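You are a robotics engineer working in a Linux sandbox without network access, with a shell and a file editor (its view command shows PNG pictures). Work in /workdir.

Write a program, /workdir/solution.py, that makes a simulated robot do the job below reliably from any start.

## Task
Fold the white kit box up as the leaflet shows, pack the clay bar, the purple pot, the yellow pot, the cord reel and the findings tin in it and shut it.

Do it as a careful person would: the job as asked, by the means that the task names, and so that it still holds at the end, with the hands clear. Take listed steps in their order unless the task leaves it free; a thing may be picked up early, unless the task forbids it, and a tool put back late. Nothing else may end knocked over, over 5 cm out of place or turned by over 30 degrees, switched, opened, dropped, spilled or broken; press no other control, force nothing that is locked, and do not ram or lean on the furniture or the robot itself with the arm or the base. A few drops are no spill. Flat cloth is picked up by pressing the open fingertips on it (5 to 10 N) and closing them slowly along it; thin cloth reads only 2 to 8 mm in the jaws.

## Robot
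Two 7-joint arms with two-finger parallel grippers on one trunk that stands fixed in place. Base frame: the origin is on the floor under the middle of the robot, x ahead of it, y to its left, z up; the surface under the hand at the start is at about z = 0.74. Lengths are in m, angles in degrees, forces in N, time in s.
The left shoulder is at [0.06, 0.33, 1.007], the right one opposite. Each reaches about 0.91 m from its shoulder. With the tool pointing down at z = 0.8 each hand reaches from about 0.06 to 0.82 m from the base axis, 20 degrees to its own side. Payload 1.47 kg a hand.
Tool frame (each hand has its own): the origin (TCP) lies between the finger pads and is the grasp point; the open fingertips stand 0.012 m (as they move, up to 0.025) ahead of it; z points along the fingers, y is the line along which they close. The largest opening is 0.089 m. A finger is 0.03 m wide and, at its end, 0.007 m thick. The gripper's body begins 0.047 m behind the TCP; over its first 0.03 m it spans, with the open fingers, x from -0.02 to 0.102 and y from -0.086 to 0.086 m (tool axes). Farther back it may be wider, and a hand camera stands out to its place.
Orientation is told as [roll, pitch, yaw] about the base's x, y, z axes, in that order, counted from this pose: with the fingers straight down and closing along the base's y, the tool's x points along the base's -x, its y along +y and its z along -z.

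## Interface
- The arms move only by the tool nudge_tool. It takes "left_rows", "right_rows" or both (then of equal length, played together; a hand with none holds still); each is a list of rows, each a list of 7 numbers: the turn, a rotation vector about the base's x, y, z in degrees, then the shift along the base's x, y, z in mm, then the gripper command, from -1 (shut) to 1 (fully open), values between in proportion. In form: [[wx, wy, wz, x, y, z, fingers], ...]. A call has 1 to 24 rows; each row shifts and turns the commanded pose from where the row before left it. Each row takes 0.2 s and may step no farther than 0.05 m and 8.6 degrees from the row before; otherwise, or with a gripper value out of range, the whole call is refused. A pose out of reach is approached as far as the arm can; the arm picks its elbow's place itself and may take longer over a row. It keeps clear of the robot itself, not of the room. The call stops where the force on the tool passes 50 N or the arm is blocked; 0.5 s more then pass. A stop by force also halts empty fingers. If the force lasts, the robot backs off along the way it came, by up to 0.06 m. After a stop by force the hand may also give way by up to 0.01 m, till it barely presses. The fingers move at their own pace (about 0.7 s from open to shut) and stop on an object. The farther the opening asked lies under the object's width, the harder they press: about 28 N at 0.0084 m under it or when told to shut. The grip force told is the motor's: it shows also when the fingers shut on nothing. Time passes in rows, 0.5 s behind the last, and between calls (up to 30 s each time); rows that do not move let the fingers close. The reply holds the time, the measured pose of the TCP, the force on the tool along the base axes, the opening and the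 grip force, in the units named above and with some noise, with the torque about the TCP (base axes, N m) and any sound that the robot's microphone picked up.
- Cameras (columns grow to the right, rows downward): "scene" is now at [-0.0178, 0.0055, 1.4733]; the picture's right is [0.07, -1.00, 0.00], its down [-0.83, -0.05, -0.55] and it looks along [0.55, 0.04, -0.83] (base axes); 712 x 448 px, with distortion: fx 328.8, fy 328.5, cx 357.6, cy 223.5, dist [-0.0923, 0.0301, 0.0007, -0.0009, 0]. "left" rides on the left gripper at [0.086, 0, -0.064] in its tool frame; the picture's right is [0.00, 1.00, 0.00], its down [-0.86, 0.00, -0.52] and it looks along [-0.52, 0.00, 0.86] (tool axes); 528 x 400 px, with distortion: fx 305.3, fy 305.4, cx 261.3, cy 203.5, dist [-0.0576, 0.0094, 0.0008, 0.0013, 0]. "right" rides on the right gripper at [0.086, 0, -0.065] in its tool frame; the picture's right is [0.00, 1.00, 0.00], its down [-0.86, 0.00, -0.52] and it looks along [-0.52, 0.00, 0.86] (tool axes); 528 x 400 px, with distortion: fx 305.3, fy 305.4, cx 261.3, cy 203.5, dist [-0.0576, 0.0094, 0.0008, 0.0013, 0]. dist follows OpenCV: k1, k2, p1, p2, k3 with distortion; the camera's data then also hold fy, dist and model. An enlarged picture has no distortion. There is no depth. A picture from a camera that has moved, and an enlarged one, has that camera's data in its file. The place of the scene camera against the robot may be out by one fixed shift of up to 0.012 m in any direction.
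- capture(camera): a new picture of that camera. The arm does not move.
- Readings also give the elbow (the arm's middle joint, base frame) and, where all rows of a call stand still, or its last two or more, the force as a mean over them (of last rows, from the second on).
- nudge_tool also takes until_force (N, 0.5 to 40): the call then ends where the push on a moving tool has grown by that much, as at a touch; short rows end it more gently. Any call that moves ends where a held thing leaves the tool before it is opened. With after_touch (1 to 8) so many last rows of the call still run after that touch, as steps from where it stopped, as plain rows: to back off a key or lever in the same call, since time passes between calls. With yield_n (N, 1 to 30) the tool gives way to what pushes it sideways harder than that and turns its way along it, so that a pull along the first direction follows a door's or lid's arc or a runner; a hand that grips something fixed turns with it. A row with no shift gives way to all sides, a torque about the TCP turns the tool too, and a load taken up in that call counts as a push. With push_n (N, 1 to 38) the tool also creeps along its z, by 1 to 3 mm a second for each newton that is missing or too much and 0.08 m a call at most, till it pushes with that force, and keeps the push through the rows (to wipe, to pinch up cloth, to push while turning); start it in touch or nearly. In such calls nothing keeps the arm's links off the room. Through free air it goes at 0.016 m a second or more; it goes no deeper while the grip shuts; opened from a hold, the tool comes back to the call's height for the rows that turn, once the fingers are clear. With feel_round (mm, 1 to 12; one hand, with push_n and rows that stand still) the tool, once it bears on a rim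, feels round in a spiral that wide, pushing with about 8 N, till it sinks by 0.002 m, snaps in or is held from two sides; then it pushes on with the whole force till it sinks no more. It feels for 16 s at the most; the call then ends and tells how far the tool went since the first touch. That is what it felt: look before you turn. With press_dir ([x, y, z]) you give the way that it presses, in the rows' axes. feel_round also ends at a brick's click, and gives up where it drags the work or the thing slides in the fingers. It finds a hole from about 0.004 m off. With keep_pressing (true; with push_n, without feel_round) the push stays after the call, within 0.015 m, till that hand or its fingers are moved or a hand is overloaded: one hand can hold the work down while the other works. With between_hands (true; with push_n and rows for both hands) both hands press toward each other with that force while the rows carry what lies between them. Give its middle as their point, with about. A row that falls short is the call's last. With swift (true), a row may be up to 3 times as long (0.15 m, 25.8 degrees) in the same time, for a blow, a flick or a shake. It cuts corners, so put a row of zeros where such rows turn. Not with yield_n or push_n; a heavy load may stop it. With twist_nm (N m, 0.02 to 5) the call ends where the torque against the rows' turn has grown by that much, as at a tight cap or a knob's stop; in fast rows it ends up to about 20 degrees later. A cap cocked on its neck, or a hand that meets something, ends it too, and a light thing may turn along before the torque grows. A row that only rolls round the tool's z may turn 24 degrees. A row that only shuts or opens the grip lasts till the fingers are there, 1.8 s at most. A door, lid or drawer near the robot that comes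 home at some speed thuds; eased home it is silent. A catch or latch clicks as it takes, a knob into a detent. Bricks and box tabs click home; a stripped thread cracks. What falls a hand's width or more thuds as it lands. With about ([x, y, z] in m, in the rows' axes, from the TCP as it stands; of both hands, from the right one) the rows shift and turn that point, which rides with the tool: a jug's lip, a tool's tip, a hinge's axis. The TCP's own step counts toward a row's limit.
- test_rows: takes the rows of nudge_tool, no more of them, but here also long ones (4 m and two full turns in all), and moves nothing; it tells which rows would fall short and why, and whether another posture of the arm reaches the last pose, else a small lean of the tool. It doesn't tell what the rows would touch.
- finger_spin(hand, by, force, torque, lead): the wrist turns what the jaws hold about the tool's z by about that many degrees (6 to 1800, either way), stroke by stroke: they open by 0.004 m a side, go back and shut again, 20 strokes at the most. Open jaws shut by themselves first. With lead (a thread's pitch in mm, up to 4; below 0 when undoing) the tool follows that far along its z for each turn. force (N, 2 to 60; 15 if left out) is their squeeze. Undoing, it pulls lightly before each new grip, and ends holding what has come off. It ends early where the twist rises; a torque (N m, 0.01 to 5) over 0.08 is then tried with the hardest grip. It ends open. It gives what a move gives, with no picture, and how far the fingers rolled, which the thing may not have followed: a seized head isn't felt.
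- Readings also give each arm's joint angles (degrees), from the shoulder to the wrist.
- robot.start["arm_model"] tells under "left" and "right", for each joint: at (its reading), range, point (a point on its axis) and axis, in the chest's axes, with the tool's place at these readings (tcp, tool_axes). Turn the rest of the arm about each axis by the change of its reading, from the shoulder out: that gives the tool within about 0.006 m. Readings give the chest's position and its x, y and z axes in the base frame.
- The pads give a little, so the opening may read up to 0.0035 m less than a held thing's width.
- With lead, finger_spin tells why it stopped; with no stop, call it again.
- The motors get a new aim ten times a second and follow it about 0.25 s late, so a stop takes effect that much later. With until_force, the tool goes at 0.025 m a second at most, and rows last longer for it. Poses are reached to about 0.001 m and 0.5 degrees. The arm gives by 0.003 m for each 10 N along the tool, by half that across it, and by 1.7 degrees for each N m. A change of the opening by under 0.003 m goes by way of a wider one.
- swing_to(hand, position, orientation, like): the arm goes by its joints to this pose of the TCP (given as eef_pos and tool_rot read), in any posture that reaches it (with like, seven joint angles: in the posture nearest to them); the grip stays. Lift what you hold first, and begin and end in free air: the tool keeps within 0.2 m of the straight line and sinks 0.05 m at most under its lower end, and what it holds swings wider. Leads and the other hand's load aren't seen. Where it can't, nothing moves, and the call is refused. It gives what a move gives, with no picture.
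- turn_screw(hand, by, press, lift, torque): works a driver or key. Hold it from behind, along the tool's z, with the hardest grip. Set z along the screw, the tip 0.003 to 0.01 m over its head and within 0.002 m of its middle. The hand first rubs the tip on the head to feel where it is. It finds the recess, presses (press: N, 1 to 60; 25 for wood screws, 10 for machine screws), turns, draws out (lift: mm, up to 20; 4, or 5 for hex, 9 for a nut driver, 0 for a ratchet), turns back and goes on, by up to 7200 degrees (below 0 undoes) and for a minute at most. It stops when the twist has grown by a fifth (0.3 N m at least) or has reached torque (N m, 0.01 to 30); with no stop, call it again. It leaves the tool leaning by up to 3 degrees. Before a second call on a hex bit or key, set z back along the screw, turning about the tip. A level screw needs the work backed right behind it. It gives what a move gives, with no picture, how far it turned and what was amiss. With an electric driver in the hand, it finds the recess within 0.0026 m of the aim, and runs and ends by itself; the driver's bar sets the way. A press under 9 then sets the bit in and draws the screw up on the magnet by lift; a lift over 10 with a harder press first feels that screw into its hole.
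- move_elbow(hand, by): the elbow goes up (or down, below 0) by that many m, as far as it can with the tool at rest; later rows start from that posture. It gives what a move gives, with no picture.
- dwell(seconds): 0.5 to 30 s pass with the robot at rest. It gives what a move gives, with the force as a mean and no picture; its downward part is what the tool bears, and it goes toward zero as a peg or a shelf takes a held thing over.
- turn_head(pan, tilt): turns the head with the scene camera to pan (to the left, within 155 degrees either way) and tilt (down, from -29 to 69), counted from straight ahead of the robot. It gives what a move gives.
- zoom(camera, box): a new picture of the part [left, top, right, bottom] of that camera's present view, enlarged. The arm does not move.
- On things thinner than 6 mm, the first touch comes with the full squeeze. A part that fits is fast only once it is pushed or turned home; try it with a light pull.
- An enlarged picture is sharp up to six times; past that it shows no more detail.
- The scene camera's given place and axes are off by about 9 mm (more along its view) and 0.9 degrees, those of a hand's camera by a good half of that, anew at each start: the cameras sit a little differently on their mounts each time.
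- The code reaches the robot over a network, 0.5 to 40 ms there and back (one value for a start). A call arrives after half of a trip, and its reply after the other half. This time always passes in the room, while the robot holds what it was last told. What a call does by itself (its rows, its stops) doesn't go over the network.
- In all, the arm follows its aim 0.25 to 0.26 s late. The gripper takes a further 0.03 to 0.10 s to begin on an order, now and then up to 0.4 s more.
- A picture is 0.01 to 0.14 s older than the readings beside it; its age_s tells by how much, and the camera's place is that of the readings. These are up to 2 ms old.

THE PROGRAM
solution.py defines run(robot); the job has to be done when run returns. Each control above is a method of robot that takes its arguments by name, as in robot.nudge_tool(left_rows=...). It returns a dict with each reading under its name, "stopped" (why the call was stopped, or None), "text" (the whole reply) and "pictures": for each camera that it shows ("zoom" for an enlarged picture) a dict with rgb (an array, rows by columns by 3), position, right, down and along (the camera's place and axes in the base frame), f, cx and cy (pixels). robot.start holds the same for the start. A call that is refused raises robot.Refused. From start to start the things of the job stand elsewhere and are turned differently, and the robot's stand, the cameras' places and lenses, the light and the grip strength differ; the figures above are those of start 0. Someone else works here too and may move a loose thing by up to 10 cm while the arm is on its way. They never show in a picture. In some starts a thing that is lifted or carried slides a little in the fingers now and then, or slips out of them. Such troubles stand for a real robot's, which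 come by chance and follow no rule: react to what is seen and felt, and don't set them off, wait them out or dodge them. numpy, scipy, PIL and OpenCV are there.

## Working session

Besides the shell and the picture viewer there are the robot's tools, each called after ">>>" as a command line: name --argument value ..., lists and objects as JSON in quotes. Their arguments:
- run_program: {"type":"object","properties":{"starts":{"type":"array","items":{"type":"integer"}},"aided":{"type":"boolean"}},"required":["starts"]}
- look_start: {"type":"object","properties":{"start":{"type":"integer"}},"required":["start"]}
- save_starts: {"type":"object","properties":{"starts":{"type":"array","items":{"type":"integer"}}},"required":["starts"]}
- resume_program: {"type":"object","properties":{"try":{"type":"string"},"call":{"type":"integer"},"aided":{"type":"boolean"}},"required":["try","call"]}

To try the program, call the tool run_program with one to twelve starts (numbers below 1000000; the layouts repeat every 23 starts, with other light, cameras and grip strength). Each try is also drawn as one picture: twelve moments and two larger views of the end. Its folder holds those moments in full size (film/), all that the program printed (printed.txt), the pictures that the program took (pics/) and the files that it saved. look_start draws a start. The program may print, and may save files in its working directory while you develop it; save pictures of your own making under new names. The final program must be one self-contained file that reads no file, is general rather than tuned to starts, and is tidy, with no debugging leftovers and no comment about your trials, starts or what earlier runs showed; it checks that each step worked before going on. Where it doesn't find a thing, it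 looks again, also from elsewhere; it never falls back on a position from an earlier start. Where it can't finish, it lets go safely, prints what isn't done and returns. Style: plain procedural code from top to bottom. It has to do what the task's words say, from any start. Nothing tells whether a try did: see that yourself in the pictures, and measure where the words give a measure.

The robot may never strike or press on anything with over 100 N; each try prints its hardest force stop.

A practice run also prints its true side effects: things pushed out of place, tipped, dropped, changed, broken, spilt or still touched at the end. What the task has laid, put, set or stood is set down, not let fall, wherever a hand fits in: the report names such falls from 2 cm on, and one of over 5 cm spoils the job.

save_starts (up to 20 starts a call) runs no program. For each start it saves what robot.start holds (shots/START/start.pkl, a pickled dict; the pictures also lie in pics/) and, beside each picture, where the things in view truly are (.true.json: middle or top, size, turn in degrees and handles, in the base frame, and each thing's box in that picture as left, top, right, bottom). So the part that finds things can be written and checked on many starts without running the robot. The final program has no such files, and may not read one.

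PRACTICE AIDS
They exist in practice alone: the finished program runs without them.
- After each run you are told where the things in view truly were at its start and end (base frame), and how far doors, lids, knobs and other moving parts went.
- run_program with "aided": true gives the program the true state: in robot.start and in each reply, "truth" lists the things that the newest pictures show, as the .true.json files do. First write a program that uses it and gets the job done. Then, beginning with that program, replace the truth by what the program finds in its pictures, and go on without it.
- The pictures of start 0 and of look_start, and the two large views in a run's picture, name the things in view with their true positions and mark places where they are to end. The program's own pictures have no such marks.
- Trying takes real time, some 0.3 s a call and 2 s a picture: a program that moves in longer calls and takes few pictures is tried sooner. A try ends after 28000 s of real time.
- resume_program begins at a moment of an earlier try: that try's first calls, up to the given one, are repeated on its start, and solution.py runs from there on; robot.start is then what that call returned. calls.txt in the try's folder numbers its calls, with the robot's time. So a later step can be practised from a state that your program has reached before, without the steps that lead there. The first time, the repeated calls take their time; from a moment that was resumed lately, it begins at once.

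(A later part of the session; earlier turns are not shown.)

```bash
cd /workdir && cat src/p1.py src/p2.py
```

```text
"""Fold the kit box, pack the five things in it and shut it.

Lengths are in mm, angles in degrees, forces in N. Unless a name says "world", places are in the box's frame:
the origin is on the table under the middle of the box's floor, x runs toward the lid and y to the left.
A hand's place is that of its fingertips. Its turn is (azimuth of its camera, lean toward +x, lean toward +y).
"""
from contextlib import suppress

import cv2
import numpy as np
from scipy.optimize import least_squares
from scipy.spatial.transform import Rotation

UP = np.array([0.0, 0.0, 1.0])
TOOL_DOWN = np.diag([-1.0, 1.0, -1.0])
SIGN = {"left": 1, "right": -1}
OTHER = {"left": "right", "right": "left"}
ELBOW_UP = [0, -20, 10, 115, 0, 85, 10]
WRIST_REACH = 625

S = {}  # the robot, its last readings and all that has been found out so far


# ---------------------------------------------------------------- geometry

def sind(angle):
    return np.sin(np.radians(angle))


def cosd(angle):
    return np.cos(np.radians(angle))


def bearing(v):
    return np.degrees(np.arctan2(v[1], v[0]))


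def wrapped(angle):
    return (angle + 180) % 360 - 180


def rotation(vector):
    return Rotation.from_rotvec(np.radians(vector)).as_matrix()


def about_z(angle):
    c, s = cosd(angle), sind(angle)
    return np.array([[c, -s, 0], [s, c, 0], [0, 0, 1]])


def to_world(points, box=None):
    x, y, yaw = S["box"] if box is None else box
    return np.asarray(points, float) @ about_z(yaw).T + (x, y, S["table"])


def to_box(points, box=None):
    x, y, yaw = S["box"] if box is None else box
    return (np.asarray(points, float) - (x, y, S["table"])) @ about_z(yaw)


def world_way(vector):
    return (about_z(S["box"][2]) @ np.asarray(vector, float)).tolist()


def tool_axes(turn):
    return rotation([-turn[2], turn[1], 0]) @ about_z(turn[0] - 180) @ TOOL_DOWN


def tool_turn(axes):
    back = -axes[:, 2]
    lean = back[:2] / (np.hypot(*back[:2]) + 1e-12) * np.degrees(np.arccos(min(back[2], 1)))
    return np.array([bearing(rotation([lean[1], -lean[0], 0]) @ axes[:, 0]), *lean])


def tip_ahead(grip):
    return np.interp(grip, [-1, -0.5, 0, 0.5, 1], [24, 23.3, 21.5, 17.5, 11])


def shoulder(hand, box=None):
    """The hand's shoulder in the frame of the box, or of each of several poses of it."""
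    x, y, yaw = np.transpose(S["box"] if box is None else box)
    x, y = 60 - x, 330 * SIGN[hand] - y
    return np.stack([x * cosd(yaw) + y * sind(yaw), y * cosd(yaw) - x * sind(yaw), 0 * x + 1007 - S["table"]], -1)


def stretch(hand, place, turn, box=None):
    """How much farther from the shoulder the wrist would be than is comfortable."""
    along = tool_axes(turn)[:, 2]
    arm = shoulder(hand, box) - (np.asarray(place, float) - 271 * along)
    return np.hypot(arm @ along, np.linalg.norm(np.cross(arm, along), axis=-1) - 76) - WRIST_REACH


def within_reach(hand, place, turn):
    """The turn, leant toward the shoulder as far as the place demands."""
    turn = np.array(turn, float)
    home = (shoulder(hand) - place)[:2]
    for _ in range(50):
        if stretch(hand, place, turn) <= 0:
            break
        turn[1:] += home / np.linalg.norm(home)
    return turn


# ---------------------------------------------------------------- moving

def opening(hand):
    return S["now"][hand + "_width"] * 1000


def world_tool(hand):
    """The tool's origin and axes in the world."""
    axes = Rotation.from_euler("xyz", S["now"][hand + "_tool_rot"], degrees=True).as_matrix() @ TOOL_DOWN
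    return np.array(S["now"][hand + "_eef_pos"]) * 1000, axes


def tip(hand):
    origin, axes = world_tool(hand)
    return to_box(origin + axes[:, 2] * tip_ahead(opening(hand) / 44.5 - 1))


def turn_of(hand):
    return tool_turn(about_z(-S["box"][2]) @ world_tool(hand)[1])


def lowest_corner(hand):
    """How far a corner of the shut, leaning fingers lies under the middle of their tips."""
    return abs(world_tool(hand)[1][2, :2]) @ (15.5, 6.2)


def force(hand):
    return about_z(-S["box"][2]) @ S["now"][hand + "_contact_force"]


def pause(seconds):
    S["now"] = S["robot"].dwell(seconds=seconds)


def play(rows, **options):
    """Play rows for one or both hands. Tells whether they ended at a touch."""
    if "press_dir" in options:
        options["press_dir"] = world_way(options["press_dir"])
    for first in range(0, len(next(iter(rows.values()))), 24):
        part = {hand + "_rows": [world_way(row[:3]) + world_way(row[3:6]) + [float(row[6])]
                                 for row in rows[hand][first:first + 24]] for hand in rows}
        reply = S["now"] = S["robot"].nudge_tool(**part, **options)
        S["clicks"] += reply["text"].count("click")
        if reply["stopped"] and "as much as was asked" in reply["stopped"]:
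            return True
        if reply["stopped"]:
            raise RuntimeError(reply["stopped"])
        if "out of reach" in reply["text"]:
            raise RuntimeError("a place was out of reach")
    return False


def shift(hand, way, rows=1, grip=None, **options):
    """Shift the hand from where it was last told to be."""
    if grip is not None:
        S["grip"][hand] = grip
    return play({hand: [[0, 0, 0, *np.divide(way, rows), S["grip"][hand]]] * rows}, **options)


def move(hand, *path, grip=None, step=40, **options):
    """Move through places (x, y, z), each of which may be followed by a turn. The camera never passes the arm."""
    if grip is not None:
        S["grip"][hand] = grip
    grip = S["grip"][hand]
    place, turn = tip(hand), turn_of(hand)
    home = bearing(shoulder(hand) - place)
    turn[0] = home + (turn[0] - home) % 360
    ahead, axes = tip_ahead(opening(hand) / 44.5 - 1), tool_axes(turn)
    origin = place - axes[:, 2] * ahead
    rows = []
    for point in path:
        goal = np.array(point[:3], float)
        aim = within_reach(hand, goal, point[3:] if len(point) > 3 else turn)
        home += wrapped(bearing(shoulder(hand) - goal) - home)
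        aim[0] = home + (aim[0] - home) % 360
        swing = np.linalg.norm(aim - turn)
        length = np.linalg.norm(goal - place) + abs(tip_ahead(grip) - ahead) / 2 + 4
        count = int(np.ceil(max(length / step, swing / 8)))
        for part in np.arange(1, count + 1) / count:
            new_axes = tool_axes(turn + (aim - turn) * part)
            new_origin = place + (goal - place) * part - new_axes[:, 2] * (ahead + (tip_ahead(grip) - ahead) * part)
            spin = Rotation.from_matrix(new_axes @ axes.T).as_rotvec(degrees=True)
            rows.append([*spin, *(new_origin - origin), grip])
            origin, axes = new_origin, new_axes
        place, turn, ahead = goal, aim, tip_ahead(grip)
    return play({hand: rows}, **options)


def wandering(hand):
    """How far the elbow has turned sideways, out of the upright plane of the arm."""
    joints = S["now"][hand + "_joint angles"]
    return abs(joints[0] - joints[2])


def right_the_elbow(hand):
    joints = np.array(S["now"][hand + "_joint angles"])
    joints[[0, 2]] = (joints[0] + joints[2]) / 2
    with suppress(S["robot"].Refused):
        S["now"] = S["robot"].swing_to(hand=hand, position=S["now"][hand + "_eef_pos"],
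                                       orientation=S["now"][hand + "_tool_rot"], like=joints.tolist())


def travel(hand, place, turn, grip=-1, height=85):
    """Go up, across and down to a place. An elbow that has wandered sideways is first brought back."""
    x, y, z = tip(hand)
    above = (x, y, max(z, height))
    across = (place[0], place[1], max(place[2], height))
    wandered = wandering(hand) > 32
    if z < height - 5 and (wandered or grip != S["grip"][hand]):
        move(hand, above)
    if wandered:
        right_the_elbow(hand)
    move(hand, above, above, (*across, *turn), across, place, grip=grip)


def park(*hands):
    """Raise hands in front of their shoulders, where they hide nothing and leave room for each other."""
    for hand in hands:
        place = to_box((500, 300 if hand == "left" else min(S["box"][1], 0) - 300, 1080))
        if np.linalg.norm(tip(hand) - place) > 30:
            cross_to(hand, (*place, -S["box"][2], 0, 0))
        if wandering(hand) > 20:
            right_the_elbow(hand)


def stand_by(hand):
    """Wait beside the box, out of the head's line of sight and so far out that the elbow stays over the shoulder."""
    place = S["box"][:2] + about_z(bearing(S["box"]))[:2, 1] * 215 * SIGN[hand]
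    while hand == "right" and np.linalg.norm(place - (60, -330)) < 430:
        place *= 1.02
    travel(hand, to_box((*place, S["table"] + 170)), (-S["box"][2], 0, 0), height=110)


def raise_arms():
    """Bring both arms high over the table, with their elbows up."""
    for hand, s in SIGN.items():
        x, y, z = tip(hand)
        move(hand, (x, y, z + 20), (max(x, 430), s * min(s * y, 290), 370), grip=-1)
    for hand, s in SIGN.items():
        S["now"] = S["robot"].swing_to(hand=hand, position=[0.43, 0.3 * s, 1.12], orientation=[0, 0, 180],
                                       like=ELBOW_UP)


# ---------------------------------------------------------------- the card

def mirrored(half):
    return half + [(x, -y) for x, y in reversed(half)]


def ring(outline, spacing=20):
    corners = np.array(outline, float)
    return np.concatenate([np.linspace(a, b, int(np.linalg.norm(b - a) / spacing) + 1, endpoint=False)
                           for a, b in zip(corners, np.roll(corners, -1, 0))])


def cut_card():
    """Each panel as it lies flat: what it hangs on, a point of its crease, the way out from there, its outline."""
    panels = {
        "floor": (None, (0, 0), (1, 0), mirrored([(-76.6, 89), (76.6, 89)])),
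        "front": ("floor", (-76.6, 0), (-1, 0), mirrored([(-125.8, 90.5), (-76.6, 90.5)])),
        "rim": ("front", (-125.8, 0), (-1, 0), mirrored([(-132.6, 86), (-125.8, 86)])),
        "inner": ("rim", (-132.6, 0), (-1, 0), mirrored([(-179.5, 31), (-182.5, 33), (-182.5, 65), (-179.5, 67),
                                                         (-179.5, 83.3), (-132.6, 86)])),
        "back": ("floor", (76.6, 0), (1, 0), mirrored([(76.6, 89.5), (125.8, 89.5)])),
        "lid": ("back", (125.8, 0), (1, 0), mirrored([(125.8, 84.5), (268, 84.5)])),
        "flap": ("lid", (268, 0), (1, 0), mirrored([(268, 80), (308, 69)])),
    }
    for side, s in SIGN.items():
        for name, parent, crease, way, outline in (
                ("side", "floor", (0, 89), (0, s), [(-73.3, 89), (-73.3, 138.2), (73.3, 138.2), (73.3, 89)]),
                ("front ear", side + " side", (-73.3, 0), (-1, 0),
                 [(-73.3, 92), (-133, 92), (-133, 126.5), (-113, 136.5), (-73.3, 136.5)]),
                ("back ear", side + " side", (73.3, 0), (1, 0),
                 [(73.3, 92), (129.5, 92), (129.5, 126.5), (109.5, 136.5), (73.3, 136.5)]),
                ("wing", "lid", (0, 84.5), (0, s),
                 [(131.5, 84.5), (137, 98.5), (148.5, 109.5), (161, 118), (178, 125.7), (246, 125.7), (263, 84.5)])):
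            panels[side + " " + name] = (parent, (crease[0], s * crease[1]), way, [(x, s * y) for x, y in outline])
    return panels


PANELS = cut_card()


def inside(outline, points):
    """Which of the points lie within the outline."""
    x, y = points[..., 0], points[..., 1]
    odd = np.zeros(x.shape, bool)
    for (x0, y0), (x1, y1) in zip(outline, outline[1:] + outline[:1]):
        if y0 != y1:
            odd ^= ((y0 > y) != (y1 > y)) & (x < x0 + (y - y0) * (x1 - x0) / (y1 - y0))
    return odd


def edge_marks(name):
    """Points along a flat panel's cut edges, and the way out of the card at each."""
    outline = PANELS[name][3]
    points, ways = [], []
    for a, b in zip(np.array(outline), np.roll(outline, -1, 0)):
        length = np.linalg.norm(b - a)
        out = np.array([b[1] - a[1], a[0] - b[0]]) / length
        if inside(outline, (a + b) / 2 + out / 2):
            out = -out
        for along in np.arange(2 + (length - 4) % 4 / 2, length - 1.9, 4):
            point = a + (b - a) * along / length
            if not any(inside(other[3], point + out / 2) for other in PANELS.values()):
                points.append([*point, 0])
                ways.append([*out, 0])
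    return np.array(points).reshape(-1, 3), np.array(ways).reshape(-1, 3)


MARKS = {name: edge_marks(name) for name in PANELS}
BROW = np.linspace((-125.7, -78, 0), (-125.7, 78, 0), 40)  # the crease that shows as an edge once the rim is on top


def panel_frames(folds):
    """For each panel, the turn and shift that take it from flat to folded."""
    frames = {}
    for name, (parent, crease, way, _) in PANELS.items():
        axes, origin = frames.get(parent, (np.eye(3), np.zeros(3)))
        fold = rotation(np.array([way[1], -way[0], 0]) * folds[name])
        pivot = np.array([*crease, 1.5])
        frames[name] = (axes @ fold, origin + axes @ (pivot - fold @ pivot))
    return frames


# ---------------------------------------------------------------- pictures

def arm_shapes():
    """Both arms as rods (one end, the other, radius) in the world."""
    rods = []
    for hand in SIGN:
        origin, axes = world_tool(hand)
        x, y, z = axes.T
        wide = opening(hand) / 2
        elbow = np.array(S["now"][hand + "_elbow"]) * 1000
        rods += [(hand, origin + 22 * z + s * wide * y, origin - 30 * z + s * wide * y, 22) for s in (1, -1)]
        rods += [(hand, origin - 45 * z - (25 + wide) * y, origin - 45 * z + (25 + wide) * y, 32),
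                 (hand, origin - 70 * z, origin - 70 * z + 85 * x, 35), (hand, origin - 90 * z, origin - 260 * z, 68),
                 (None, origin - 270 * z, elbow, 95), (None, elbow, np.array([60, 330 * SIGN[hand], 1007]), 80)]
    return rods


def as_view(picture, camera):
    rods = [rod[1:] for rod in arm_shapes() if rod[0] != camera]
    if camera in SIGN:
        rods += [rod[1:] for rod in arm_shapes() if rod[0] == camera][:2]
    return {"camera": camera, "rgb": np.asarray(picture["rgb"], np.float32), "arms": rods,
            "origin": np.array(picture["position"]) * 1000,
            "axes": np.array([picture["right"], picture["down"], picture["along"]]).T,
            "focus": np.array([picture["f"], picture.get("fy", picture["f"])]),
            "middle": np.array([picture["cx"], picture["cy"]]), "lens": picture.get("dist", [0] * 5)}


def capture(camera):
    return as_view(S["robot"].capture(camera=camera)["pictures"][camera], camera)


def zoom(world_points):
    """An enlarged picture from the head that takes in these points."""
    pixels = project(S["overview"], world_points)
    height, width = S["overview"]["rgb"].shape[:2]
    low, high = pixels.min(0), pixels.max(0)
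    half = np.array([width, height]) / 2 * np.clip(np.max((high - low) / (width, height)), 1 / 6, 1)
    middle = np.clip((low + high) / 2, half, (width, height) - half)
    box = [int(v) for v in (*(middle - half), *(middle + half))]
    return as_view(S["robot"].zoom(camera="scene", box=box)["pictures"]["zoom"], "scene")


def eye(view):
    """The camera's place and axes in the world, corrected for how it sits on its mount."""
    error = S["mount"][view["camera"]]
    return view["origin"] + view["axes"] @ error[:3], view["axes"] @ rotation(error[3:])


def project(view, world_points):
    origin, axes = eye(view)
    local = (world_points - origin) @ axes
    x, y = (np.clip(local[..., k] / np.maximum(local[..., 2], 1), -1.6, 1.6) for k in (0, 1))
    k1, k2, p1, p2, k3 = view["lens"]
    r2 = x * x + y * y
    scale = 1 + r2 * (k1 + r2 * (k2 + r2 * k3))
    bent = np.stack([x * scale + 2 * p1 * x * y + p2 * (r2 + 2 * x * x),
                     y * scale + 2 * p2 * x * y + p1 * (r2 + 2 * y * y)], -1)
    return bent * view["focus"] + view["middle"]


def sample(image, pixels):
    u, v = pixels[..., 0].astype(np.float32), pixels[..., 1].astype(np.float32)
    return cv2.remap(image, u, v, cv2.INTER_LINEAR, borderMode=cv2.BORDER_REPLICATE)


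def in_sight(view, world_points):
    """Which points are in the picture and not behind an arm."""
    origin = eye(view)[0]
    pixels = project(view, world_points)
    free = np.all((pixels > 4) & (pixels < np.array(view["rgb"].shape[1::-1]) - 5), -1)
    rays = world_points - origin
    rays = rays / np.linalg.norm(rays, axis=-1, keepdims=True)
    for a, b, radius in view["arms"]:
        for part in np.linspace(0, 1, int(2 * np.linalg.norm(b - a) / radius) + 2):
            ball = a + (b - a) * part - origin
            along = np.maximum(rays @ ball, 0)
            free &= ball @ ball - along ** 2 > radius ** 2
    return free


def level_grid(centre, half, size, height):
    """World points on a level square, x along the columns and y along the rows."""
    steps = np.arange(-round(half / size), round(half / size) + 1) * size
    x, y = np.meshgrid(centre[0] + steps, centre[1] + steps)
    return np.stack([x, y, np.full(x.shape, S["table"] + height)], -1)


def from_above(view, grid):
    """The picture laid onto a level grid."""
    pixels = project(view, grid)
    middle = len(grid) // 2
    blur = 0.4 * np.linalg.norm(pixels[middle, middle + 1] - pixels[middle, middle])
    return sample(cv2.GaussianBlur(view["rgb"], (0, 0), max(blur, 0.3)), pixels)


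# ---------------------------------------------------------------- seeing the box

def card_edges(view, names, box, folds):
    """Where the camera sees these panels' cut edges: each a point, one 1 mm to its darker side and one 1 mm on.

    A panel that lies shows its outline against the table. One that stands shows the dark band of the cut itself.
    """
    frames = panel_frames(folds)
    camera = to_box(eye(view)[0], box)
    marks = []
    for name in names:
        axes, origin = frames[name]
        points, ways = MARKS[name]
        borders = [(points + 3 * UP, ways, ways)]
        if axes[2, 2] < 0.9:
            toward = (camera - origin) @ axes - points
            shown = np.sum(ways * toward, 1) > 0.3 * np.linalg.norm(toward, axis=1)
            borders = [(points[shown], ways[shown], UP), (points[shown] + 3 * UP, ways[shown], -UP)]
        if axes[2, 2] < -0.5 and name == "rim":
            out = np.tile([1.0, 0, 0], (len(BROW), 1))
            borders = [(BROW, out, out)]
        for at, out, dark in borders:
            marks += list(np.stack([at, at + dark, at + np.cross(UP, out), at + 3 * out], 1) @ axes.T + origin)
    marks = np.array(marks).reshape(-1, 4, 3)
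    points = marks[:, 0]
    rays = (camera - points) / np.linalg.norm(camera - points, axis=1, keepdims=True)
    seen = in_sight(view, to_world(points, box))
    for name, (axes, origin) in frames.items():
        start, way = (points - origin) @ axes, rays @ axes
        far = (1.5 - start[:, 2]) / np.where(abs(way[:, 2]) < 1e-6, 1e-6, way[:, 2])
        seen &= ~((far > 1) & inside(PANELS[name][3], start + way * far[:, None]))
        beside = (marks[:, 3] - origin) @ axes
        seen &= ~((abs(beside[:, 2] - 1.5) < 2.5) & inside(PANELS[name][3], beside))
    return marks[seen, :3]


def find_edges(view, world_marks, span):
    """Near each mark, where the picture falls from light to dark: that pixel, mm per pixel outward, the contrast."""
    pixels = project(view, world_marks)
    along = pixels[:, 2] - pixels[:, 0]
    along /= np.linalg.norm(along, axis=1, keepdims=True)
    out = along[:, ::-1] * (1, -1)
    out *= np.where(np.sum(out * (pixels[:, 1] - pixels[:, 0]), 1, keepdims=True) < 0, -1, 1)
    scale = view["focus"][0] / np.linalg.norm(world_marks[:, 0] - eye(view)[0], axis=1, keepdims=True)
    offsets = np.arange(-span - 2.5, span + 2.6, 0.25)
    line = pixels[:, :1] + (out * scale)[:, None] * offsets[:, None]
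    blue = np.ascontiguousarray(view["rgb"][..., 2])
    profile = sum(sample(blue, line + (along * scale * k)[:, None]) for k in (-1.3, 0, 1.3)) / 3
    profile = cv2.GaussianBlur(profile, (9, 1), 1.5)
    fall = (profile[:, :-8] - profile[:, 8:])[:, 5:-5]
    fall = fall / (np.maximum(profile[:, :-8], profile[:, 8:])[:, 5:-5].max(1, keepdims=True) + 20)
    offsets = offsets[9:-9]
    peak = np.argmax((fall * (1 - 0.4 * (offsets / span) ** 2))[:, 1:-1], 1) + 1
    before, at, after = (fall[np.arange(len(fall)), peak + k] for k in (-1, 0, 1))
    found = offsets[peak] + np.clip(0.125 * (after - before) / np.maximum(2 * at - before - after, 1e-6), -0.25, 0.25)
    return pixels[:, 0] + out * scale * found[:, None], out / scale, at


def match_edges(view, names, box, span):
    marks = card_edges(view, names, box, S["folds"])
    if len(marks) < 10:
        raise RuntimeError("the box is hidden")
    pixels, out, contrast = find_edges(view, to_world(marks, box), span)
    clear = contrast > 0.08
    return marks[clear, 0], pixels[clear], out[clear]


def misfit(view, match, box):
    points, pixels, out = match
    return np.sum((project(view, to_world(points, box)) - pixels) * out, 1)


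def fit_box(view, names, box, spans):
    """The box's pose laid onto the picture's edges, and the share of them that agree, in the worse of its two axes."""
    start = np.array(box, float)
    for span in spans:
        match = match_edges(view, names, box, span)
        box = least_squares(lambda pose: np.r_[misfit(view, match, pose), 0.1 * (pose - start)], box,
                            loss="cauchy", f_scale=span / 5).x
    marks = card_edges(view, names, box, S["folds"])
    agree = find_edges(view, to_world(marks, box), 2)[2] > 0.08
    along = (marks[:, 2] - marks[:, 0])[:, :2] ** 2
    return box, np.min((agree @ along + 3) / (along.sum(0) + 4))


def slopes(image):
    return np.stack(np.gradient(cv2.GaussianBlur(image, (0, 0), 1.2))[::-1], -1)


def search_box(view, centre, reach, yaws, size):
    """How well the box's outline can explain the picture within reach of a centre, and the pose that does so."""
    grid = level_grid(centre, reach + 400, size, 3)
    slope = slopes(np.log(from_above(view, grid) + 12) @ (-0.7, 0, 1))
    slope *= in_sight(view, grid)[..., None] / (np.linalg.norm(slope, axis=-1, keepdims=True) + 0.04)
    camera, half = eye(view)[0], round(400 / size)
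    outlines = [np.insert(np.array(PANELS[name][3]), 2, 1.5, 1) @ axes.T + origin
                for name, (axes, origin) in panel_frames(S["folds"]).items()]
    best = (-1, None)
    for yaw in yaws:
        shape = np.zeros((2 * half + 1,) * 2, np.uint8)
        for outline in outlines:
            rays = to_world(outline, (*centre[:2], yaw)) - camera
            flat = (camera + rays * (grid[0, 0, 2] - camera[2]) / rays[:, 2:])[:, :2] - centre[:2]
            cv2.fillPoly(shape, [np.int32(16 * (flat / size + half))], 1, shift=4)
        inward = slopes(np.float32(shape))
        scores = cv2.matchTemplate(np.float32(slope), inward / np.linalg.norm(inward, axis=-1).sum(), cv2.TM_CCORR)
        _, score, _, (column, row) = cv2.minMaxLoc(scores)
        if score > best[0]:
            best = (score, np.array([*grid[row + half, column + half, :2], yaw]))
    return best


def box_points():
    """Points along all edges and creases of the box as it is folded now."""
    rings = {name: ring(panel[3], 8) for name, panel in PANELS.items()}
    return np.concatenate([np.c_[rings[name], np.full(len(rings[name]), 1.5)] @ axes.T + origin
                           for name, (axes, origin) in panel_frames(S["folds"]).items()])


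def box_picture(margin=25):
    points = to_world(box_points())
    return zoom(np.concatenate([points + margin * way for way in np.r_[np.eye(3), -np.eye(3)]]))


def family(name):
    """A panel and all that hang on it."""
    return [name] + [member for child in PANELS if PANELS[child][0] == name for member in family(child)]


def measure_fold(view, name, angles, names, **others):
    """Find the angle of a panel's crease at which the named panels' edges fit the picture best. Gives that fit."""
    def fit(angle):
        marks = to_world(card_edges(view, names, S["box"], {**S["folds"], **others, name: angle}))
        if len(marks) < 3:
            return 0
        pixels, out, contrast = find_edges(view, marks, 2.5)
        error = np.sum((project(view, marks[:, 0]) - pixels) * out, 1)
        return np.sum(np.clip(contrast, 0, 0.25) * np.exp(-0.5 * error ** 2)) / (len(marks) + 10)

    rough = max(angles, key=fit)
    S["folds"][name] = max(rough + np.arange(-2, 2.1, 0.5), key=fit)
    return fit(S["folds"][name])


def look():
    """Find the box again by its steady panels, near where it was or else farther off. Gives the picture."""
    view = box_picture()
    box, share = fit_box(view, S["steady"], S["box"], (7, 4, 2))
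    if share < 0.72:
        view = box_picture(130)
        rough = search_box(view, S["box"], 130, S["box"][2] + np.arange(-45, 46, 3), 4)[1]
        for back in (0, 12, 24, -12):
            other, other_share = fit_box(view, S["steady"], (*to_world((-back, 0, 0), rough)[:2], rough[2]), (7, 4, 2))
            if other_share > share + 0.05:
                box, share = other, other_share
    if share < 0.5:
        raise RuntimeError("the box was lost from sight")
    S["box"] = box
    return view


def calibrate(views):
    """Find the flat card's pose and how each camera sits on its mount. Gives the pose that each picture shows."""
    def misfits(guess):
        S["box"] = guess[:3]
        S["mount"].update(zip(S["mount"], guess[3:].reshape(-1, 6)))
        belief = guess[3:].reshape(-1, 6) / (20, 20, 20, 2, 2, 2)
        return np.concatenate([misfit(view, match, S["box"]) for view, match in zip(views, matches)] + list(belief))

    poses = [search_box(view, S["box"], 55, S["box"][2] + np.arange(-5, 5.1, 1), 2.5)[1] for view in views]
    guess = np.r_[S["box"], np.zeros(18)]
    for spans in ((10, 7), (7, 4), (5, 3), (5, 3, 2)):
        matches = [match_edges(view, PANELS, fit_box(view, PANELS, pose, spans)[0], spans[-1])
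                   for view, pose in zip(views, poses)]
        guess = least_squares(misfits, guess, loss="soft_l1", x_scale="jac").x
        misfits(guess)
        poses = [S["box"]] * len(views)
    return np.array([fit_box(view, PANELS, S["box"], (7, 4, 2))[0] for view in views])


def find_box():
    """Look round for the flat card, feel how high the table is and fix the card's pose from several sides."""
    S["mount"] = {camera: np.zeros(6) for camera in ("scene", *SIGN)}
    for pan, tilt in ((-5, 52), (-45, 50), (35, 50), (-5, 35)):
        S["now"] = S["robot"].turn_head(pan=pan, tilt=tilt)
        score, S["box"] = search_box(capture("scene"), np.array([550, 9.0 * pan]), 400, range(-180, 180, 4), 5)
        if score > 0.35:
            break
    else:
        raise RuntimeError("the flat box was not found")
    S["now"] = S["robot"].turn_head(pan=bearing(S["box"]) - 8, tilt=52)
    park("right")
    S["overview"] = capture("scene")
    views = [box_picture(50)]
    for hand in SIGN:
        for ahead, aside, swing in ((-70, 0, 90), (90, 0, 90), (10, -30, -90)):
            place = about_z(bearing(S["box"]) - S["box"][2]) @ (ahead, aside * SIGN[hand], 210)
            travel(hand, place, (swing * -SIGN[hand] - S["box"][2], 0, 0), grip=1)
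            pause(0.5)
            views.append(capture(hand))
        if hand == min(SIGN, key=lambda hand: stretch(hand, (0, 0, 0), (0, 0, 0))):
            travel(hand, (0, 0, 25), (0, 0, 0))
            if not shift(hand, (0, 0, -45), 20, until_force=3):
                raise RuntimeError("the table was not felt")
            S["table"] += tip(hand)[2] - lowest_corner(hand) - 3.2
        park(hand)
    views.append(box_picture(50))
    poses = calibrate(views)
    if np.abs(poses - S["box"]).max() > 6 or min(fit_box(views[k], PANELS, S["box"], (2,))[1] for k in (0, -1)) < 0.6:
        raise RuntimeError("the pictures of the flat box do not agree")
```

```bash
cd /workdir && cat src/p3.py src/p4.py
```

```text
# ---------------------------------------------------------------- seeing the things

WOOD, CARD = (165, 128, 78), (115, 110, 92)
THINGS = {  # length, width, height; size of the patch on top; colours of patch, top and side (None: a mirror)
    "clay bar": ((70, 28, 22), (44, 27), (190, 178, 152), (190, 160, 92), (105, 82, 42)),
    "purple pot": ((39, 39, 25), (33, 33), (102, 76, 135), (42, 32, 32), (52, 38, 55)),
    "yellow pot": ((39, 39, 25), (33, 33), (205, 158, 28), (45, 35, 22), (80, 60, 25)),
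    "cord reel": ((40, 40, 24), (30, 30), (58, 110, 68), (175, 152, 105), (22, 48, 26)),
    "findings tin": ((44, 44, 20), (35, 35), (178, 165, 148), (190, 183, 165), None),
}
LOOKALIKE = {"clay bar": "findings tin", "findings tin": "clay bar"}


def tones(rgb):
    """Brightness and two hues, in which light and colour cast are mere offsets."""
    red, green, blue = np.moveaxis(np.log(np.asarray(rgb, np.float32) + 20), -1, 0)
    return np.stack([0.7 * green, 2.5 * (red - green), 1.5 * (blue - green)], -1).astype(np.float32)


def likeness(name, yaw, slant, ground, size):
    """How a thing looks on a level grid at the height of its top, seen at a slant, and how much each cell counts."""
    (length, width, height), patch, patch_colour, top_colour, side_colour = THINGS[name]
    steps = np.arange(-round((length / 2 + 9) / size), round((length / 2 + 9) / size) + 1) * size
    grid = np.stack(np.meshgrid(steps, steps), -1)

    def outside(middle, extent):
        local = abs((grid - middle) @ about_z(yaw)[:2, :2])
        if length == width:
            return np.linalg.norm(local, axis=-1) - extent[0] / 2
        return np.max(local - np.divide(extent, 2), -1)

    image = np.zeros((*grid.shape[:2], 3)) + ground
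    side_colour = side_colour or np.multiply(ground, 0.6)
    layers = [(slant * drop, (length, width), side_colour) for drop in np.linspace(height, 0, 8)]
    for middle, extent, colour in layers + [(0, (length, width), top_colour), (0, patch, patch_colour)]:
        image += (colour - image) * np.clip(0.5 - outside(middle, extent) / size, 0, 1)[..., None]
    weight = np.clip(1.5 - outside(0, (length, width)) / 4.5, 0, 1)
    return tones(cv2.GaussianBlur(image, (0, 0), 0.8)), np.float32(weight / weight.sum())


def thing_scores(view, name, centre, reach, size):
    """Over a level grid round a world point: how well the thing fits at each place, and at which yaw."""
    length, width, height = THINGS[name][0]
    ground, floor = (CARD, 3) if in_tray(centre) else (WOOD, 0)
    rim = round((length / 2 + 9) / size)
    grid = level_grid(centre, (round(reach / size) + rim) * size, size, floor + height)
    image = tones(cv2.GaussianBlur(from_above(view, grid), (0, 0), 0.6))
    grid = grid[rim:-rim, rim:-rim]
    ray = eye(view)[0] - grid[len(grid) // 2, len(grid) // 2]
    yaws = np.arange(0, 180, 4 * size) if length != width else np.zeros(1)
    scores = []
    for yaw in yaws:
        shape, weight = likeness(name, yaw, ray[:2] / (ray[2] + height), ground, size)
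        shape -= np.tensordot(weight, shape, 2)
        strength = np.sum(weight[..., None] * shape ** 2)
        spread = np.sum(cv2.filter2D(image ** 2, -1, weight) - cv2.filter2D(image, -1, weight) ** 2, -1)
        overlap = cv2.matchTemplate(image, weight[..., None] * shape, cv2.TM_CCORR)
        scores.append(overlap / np.sqrt(strength * np.maximum(spread[rim:-rim, rim:-rim], 0.4 * strength)))
    return grid, np.max(scores, 0) * in_sight(view, grid), yaws[np.argmax(scores, 0)]


def spot(view, name, centre, reach, size):
    """The thing's best place and yaw in the world within reach of a point, and how well it fits there."""
    grid, scores, yaws = thing_scores(view, name, centre, reach, size)
    if name in LOOKALIKE and reach > 15:
        rival = thing_scores(view, LOOKALIKE[name], centre, reach, size)[1].astype(np.float32)
        scores *= scores > cv2.dilate(rival, np.ones((round(40 / size) | 1,) * 2))
    best = np.unravel_index(np.argmax(scores), scores.shape)
    return np.array([*grid[best][:2], yaws[best]]), scores[best]


def in_tray(world_point):
    return S["folds"]["front"] > 80 and np.all(abs(to_box((*world_point[:2], 0))[:2]) < (75, 88))


def see_thing(name, centre, reach, view=None, sure=0.66):
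    """Look closely for a thing near a world point. Tells whether it is there."""
    view = view or zoom(level_grid(centre, reach + 45, reach + 45, 12).reshape(-1, 3))
    place, score = spot(view, name, centre, reach, 2)
    if score > sure:
        S["things"][name] = spot(view, name, place, 4, 0.8)[0]
    return score > sure


def see_from_head(name):
    """Look for a thing where it last was, then in the tray, then all over the table."""
    if name in S["things"] and see_thing(name, S["things"][name], 60):
        return True
    if in_tray(S["box"]) and see_thing(name, S["box"], 75):
        return True
    place, score = spot(capture("scene"), name, S["box"][:2] + (130, -80), 460, 3)
    return score > 0.45 and see_thing(name, place, 30)


def see_from_hand(name, x, y, azimuth):
    """Look for a thing from over a place, with a hand's camera that stands toward an azimuth and looks back."""
    hand = min(SIGN, key=lambda hand: stretch(hand, (x, y, 0), (0, 0, 0)))
    if charted("ledge", to_world((x, y, 0))) < -120 or stretch(hand, (x, y, 0), (0, 0, 0)) > 130:
        return False
    S["grip"][hand] = 1
    cross_to(hand, (x, y, 160, azimuth, 0, 0))
    pause(0.5)
    view = capture(hand)
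    park(hand)
    place, score = spot(view, name, to_world((x - 60 * cosd(azimuth), y - 60 * sind(azimuth), 0)), 170, 3)
    return score > 0.45 and see_thing(name, place, 20, view)


def find_thing(name):
    """Look with the head, and then with the hands where the head cannot see: under and behind the lid, in the tray."""
    lookouts = ((170, -190, -90), (350, 0, 0), (170, 190, 90), (0, 0, 0), (400, -220, 0), (400, 160, 0))
    if not see_from_head(name) and not any(see_from_hand(name, *lookout) for lookout in lookouts):
        raise RuntimeError(f"the {name} was not found")


def distance_to(cells):
    return 4 * cv2.distanceTransform(np.uint8(cells == 0), cv2.DIST_L2, 5)


def chart_table(view):
    """Map the way to the table's edge and to whatever else stands on it, how high that may rise and what it hides."""
    grid = level_grid(S["box"][:2] + (60, -40), 560, 4, 0)
    tone = tones(from_above(view, grid))
    local, seen = to_box(grid), in_sight(view, grid)
    card = np.any([inside(panel[3], local) for panel in PANELS.values()], 0)
    from_card = distance_to(card)
    round_card = tone[(from_card > 12) & (from_card < 60) & seen]
    wood = np.median(round_card[round_card[:, 0] > np.median(round_card[:, 0])], 0)
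    white = np.median(tone[card & seen], 0)
    woody = (tone[..., 1:] - white[1:]) @ (wood - white)[1:] / np.sum((wood - white)[1:] ** 2)
    bare = np.uint8(seen & (woody > 0.55) & (tone[..., 0] > wood[0] - 0.45))
    bare = cv2.morphologyEx(bare, cv2.MORPH_OPEN, np.ones((2, 2))) > 0
    parts = cv2.connectedComponents(np.uint8(bare | (from_card < 12)))[1]
    top = np.zeros(bare.shape, np.uint8)
    cv2.fillConvexPoly(top, cv2.convexHull(cv2.findNonZero(np.uint8(bare & (parts == np.median(parts[card]))))), 1)
    ledge = distance_to(top == 0) - distance_to(top)
    known = from_card < 12
    for name, height in ((name, height) for name in S["things"] for height in (0, 25)):
        known |= gap_to(name, grid + (eye(view)[0] - grid) * height / (eye(view)[0][2] - S["table"])) < 14
    pale = (tone[..., 0] > wood[0] - 0.2) & (woody < 0.4)
    clutter = seen & ~bare & ~known & ((ledge > 20) | (ledge > -80) & pale)
    room = distance_to(cv2.morphologyEx(np.uint8(clutter), cv2.MORPH_OPEN, np.ones((4, 4))))
    free = bare | known
    S["chart"] = {"corner": grid[0, 0, :2], "eye": eye(view)[0], "ledge": ledge, "room": room,
                  "rise": 1.5 * (distance_to(free) - room), "open": distance_to(~free) - distance_to(free)}


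def charted(kind, world_points):
    chart = S["chart"][kind]
    cells = np.clip(np.round((world_points[..., :2] - S["chart"]["corner"]) / 4).astype(int), 0, len(chart) - 1)
    return chart[cells[..., 1], cells[..., 0]]


def headroom(world_points):
    """How clear points in the air are of the table's clutter: by being high enough or in front of bare table."""
    if "chart" not in S:
        return np.full(len(world_points), np.inf)
    head, height = S["chart"]["eye"], world_points[:, 2] - S["table"]
    nearer = np.maximum(1 - height / (head[2] - S["table"]), 0.1)
    behind = head + (world_points - head) / nearer[:, None]
    return np.maximum((height - charted("rise", world_points)) / 1.8, 0.7 * nearer * charted("open", behind))


def gap_to(name, world_points):
    """How far the points are from a thing's outline."""
    (length, width, _), (x, y, yaw) = THINGS[name][0], S["things"][name]
    local = abs((world_points[..., :2] - (x, y)) @ about_z(yaw)[:2, :2])
    if length == width:
        return np.linalg.norm(local, axis=-1) - length / 2
    return np.linalg.norm(np.maximum(local - (length / 2, width / 2), 0), axis=-1)


def survey():
    for name in THINGS:
        see_from_head(name)
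    chart_table(capture("scene"))


# ---------------------------------------------------------------- placing the box

# For each stage: the card's outline, where fingertips come down beside it, what has to lie on the table,
# the right wrist's place nearest to the robot, and the farthest places, each with the hands that may go there.
STAGES = {
    "tray": {
        "outline": ring(mirrored([(-182, 84), (-133, 86), (-133, 137), (129, 137), (132, 88), (176, 126), (247, 126),
                                  (268, 82), (308, 69)])),
        "fingers": mirrored([(-205, 0), (-190, 0), (-120, 132), (-8, 156), (8, 156), (120, 132)]),
        "resting": mirrored([(-165, 50), (-90, 100), (90, 100)]),
        "wrist": (-275, 0, 0),
        "needs": [[("left", (50, 15, 3), (0, 15, 0))], [("left", (74, 0, 55), (0, 0, 0))],
                  [("left", (120, 78, 11), (0, 0, 15))], [("right", (120, -78, 11), (0, 0, -15))],
                  [("right", (0, -60, 3), (0, 0, 0))], [("right", (-40, -20, 40), (90, 0, -15))]]},
    "lid": {
        "outline": ring(mirrored([(-79, 91), (126, 90), (176, 126), (247, 126), (268, 82), (308, 69)])),
        "fingers": mirrored([(-110, 0), (200, 144), (220, 144), (325, 30)]),
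        "resting": mirrored([(-62, 72), (62, 72), (205, 50)]),
        "wrist": (-73, 0, 0),
        "needs": [[("left", (325, 25, 50), (-90, 0, 10)), ("right", (325, -25, 50), (90, 0, -10))],
                  [("left", (205, 40, 3), (0, 0, 0))], [("right", (205, -40, 3), (0, 0, 0))],
                  [("right", (210, -82, 70), (0, 15, 0))], [("right", (260, 0, 90), (90, 0, -10))]]},
}
SPINE = [(x, 0) for x in range(0, 181, 30)]


def laid_at(points, boxes):
    """Points of the box's frame in the world, for each of several poses."""
    x, y = np.array(points, float).T
    c, s = cosd(boxes[:, 2:]), sind(boxes[:, 2:])
    return np.stack([boxes[:, :1] + c * x - s * y, boxes[:, 1:2] + s * x + c * y], -1)


def swept(stage, boxes):
    """The outline on its way to each of the poses."""
    return np.concatenate([laid_at(stage["outline"], S["box"] + (boxes - S["box"]) * part)
                           for part in (0.25, 0.5, 0.75, 1)], 1)


def crowding(name, stage, boxes):
    """How deep a thing would reach into the room that the box and the fingers need at each pose."""
    return np.maximum(np.max(6 - gap_to(name, swept(stage, boxes)), 1),
                      np.max(21 - gap_to(name, laid_at(stage["fingers"], boxes)), 1)).clip(0)


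def hemmed_in(name):
    """Whether a thing lies so close to the box that the fingers cannot take it."""
    near = gap_to(name, laid_at(SPINE, S["box"][None])).min() < 130
    return near and not in_tray(S["things"][name]) and plan_grip(name)[1] < 3


def best_pose(stage, movable, stuck):
    """Where the box should lie: on the table, within both hands' reach, clear of all else and not far off."""
    x, y, yaw = S["box"]
    boxes = np.stack(np.meshgrid(x + np.arange(-260, 61, 10), y + np.arange(-200, 101, 10),
                                 yaw + np.arange(-60, 61, 4), indexing="ij"), -1).reshape(-1, 3)
    cost = 0.04 * np.linalg.norm((boxes - S["box"]) * (1, 1, 2), axis=1) + 3 * np.any(boxes != S["box"], 1)
    cost += 1.5 * (bearing(boxes.T).clip(max=0) - boxes[:, 2]).clip(0) + 0.8 * (boxes[:, 2] - 22).clip(0)
    cost += (240 - np.linalg.norm((shoulder("right", boxes) - stage["wrist"])[:, :2], axis=1)).clip(0)
    cost += 3 * np.max(14 - charted("ledge", laid_at(stage["resting"], boxes)), 1).clip(0)
    for ways in stage["needs"]:
        cost += np.min([stretch(*way, boxes) for way in ways], 0).clip(0)
    for name in stuck:
        cost += 3 * np.max(150 - gap_to(name, laid_at(SPINE, boxes)), 1).clip(0)
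    good = np.argsort(cost)[:3000]
    boxes, cost = boxes[good], cost[good]
    cost += 10 * np.max(15 - charted("room", swept(stage, boxes)), 1).clip(0)
    cost += 3 * np.max(45 - charted("room", laid_at(stage["fingers"], boxes)), 1).clip(0)
    for name in movable:
        depth = crowding(name, stage, boxes)
        cost += np.minimum(3 * depth, 25 + 0.2 * depth)
    return boxes[np.argmin(cost)]


def slide_box(goal):
    """Take the box by a wall that stands and draw it to a pose."""
    hand, place, turn = "right", np.array([-73.0, 0, 25]), (90, 0, 0)
    if S["stage"] == "tray":
        lean = 90 - S["folds"]["left side"]
        hand, place, turn = "left", np.array([0, 89 + 24 * sind(lean), 24 * cosd(lean)]), (0, 0, lean)
    back = -tool_axes(turn)[:, 2]
    travel(hand, place + 45 * back, turn, grip=-0.1, height=110)
    look()
    if np.linalg.norm(tip(hand) - place - 45 * back) > 15:
        raise RuntimeError("the box has moved")
    move(hand, (*(place + 45 * back), *turn), place, step=15)
    shift(hand, (0, 0, 0), grip=-0.85 if S["stage"] == "lid" else -1)
    held, turn = tip(hand), turn_of(hand)
    path = []
    for pose in np.linspace(S["box"], goal, 5)[1:]:
        spin = pose[2] - S["box"][2]
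        path.append((*to_box(to_world(held, pose)), turn[0] + spin, *(about_z(spin)[:2, :2] @ turn[1:])))
    move(hand, *path, step=15)
    S["box"] = goal.copy()
    shift(hand, (0, 0, 0), grip=-0.1)
    shift(hand, 60 * back, 3)
    stand_by(hand)
    look()


def place_box(stage):
    """Bring the box to a good pose for a stage of the work. Things in its way are stood aside first."""
    S.update(stage=stage, placed=None)
    for name in set(THINGS) - set(S["packed"]):
        see_from_head(name)
    loose = [name for name in S["things"] if name not in S["packed"] and not in_tray(S["things"][name])]
    stuck = [name for name in loose if hemmed_in(name)]
    movable = [name for name in loose if name not in stuck]
    goal = best_pose(STAGES[stage], movable, stuck)
    for name in movable:
        if crowding(name, STAGES[stage], goal[None]) > 2:
            pick_up(name)
            stand_aside(goal)
    if np.linalg.norm((goal - S["box"]) * (1, 1, 3)) > 9:
        slide_box(goal)
    if np.linalg.norm((goal - S["box"]) * (1, 1, 3)) > 20:
        raise RuntimeError("the box did not slide into reach")
    S["placed"] = goal
```

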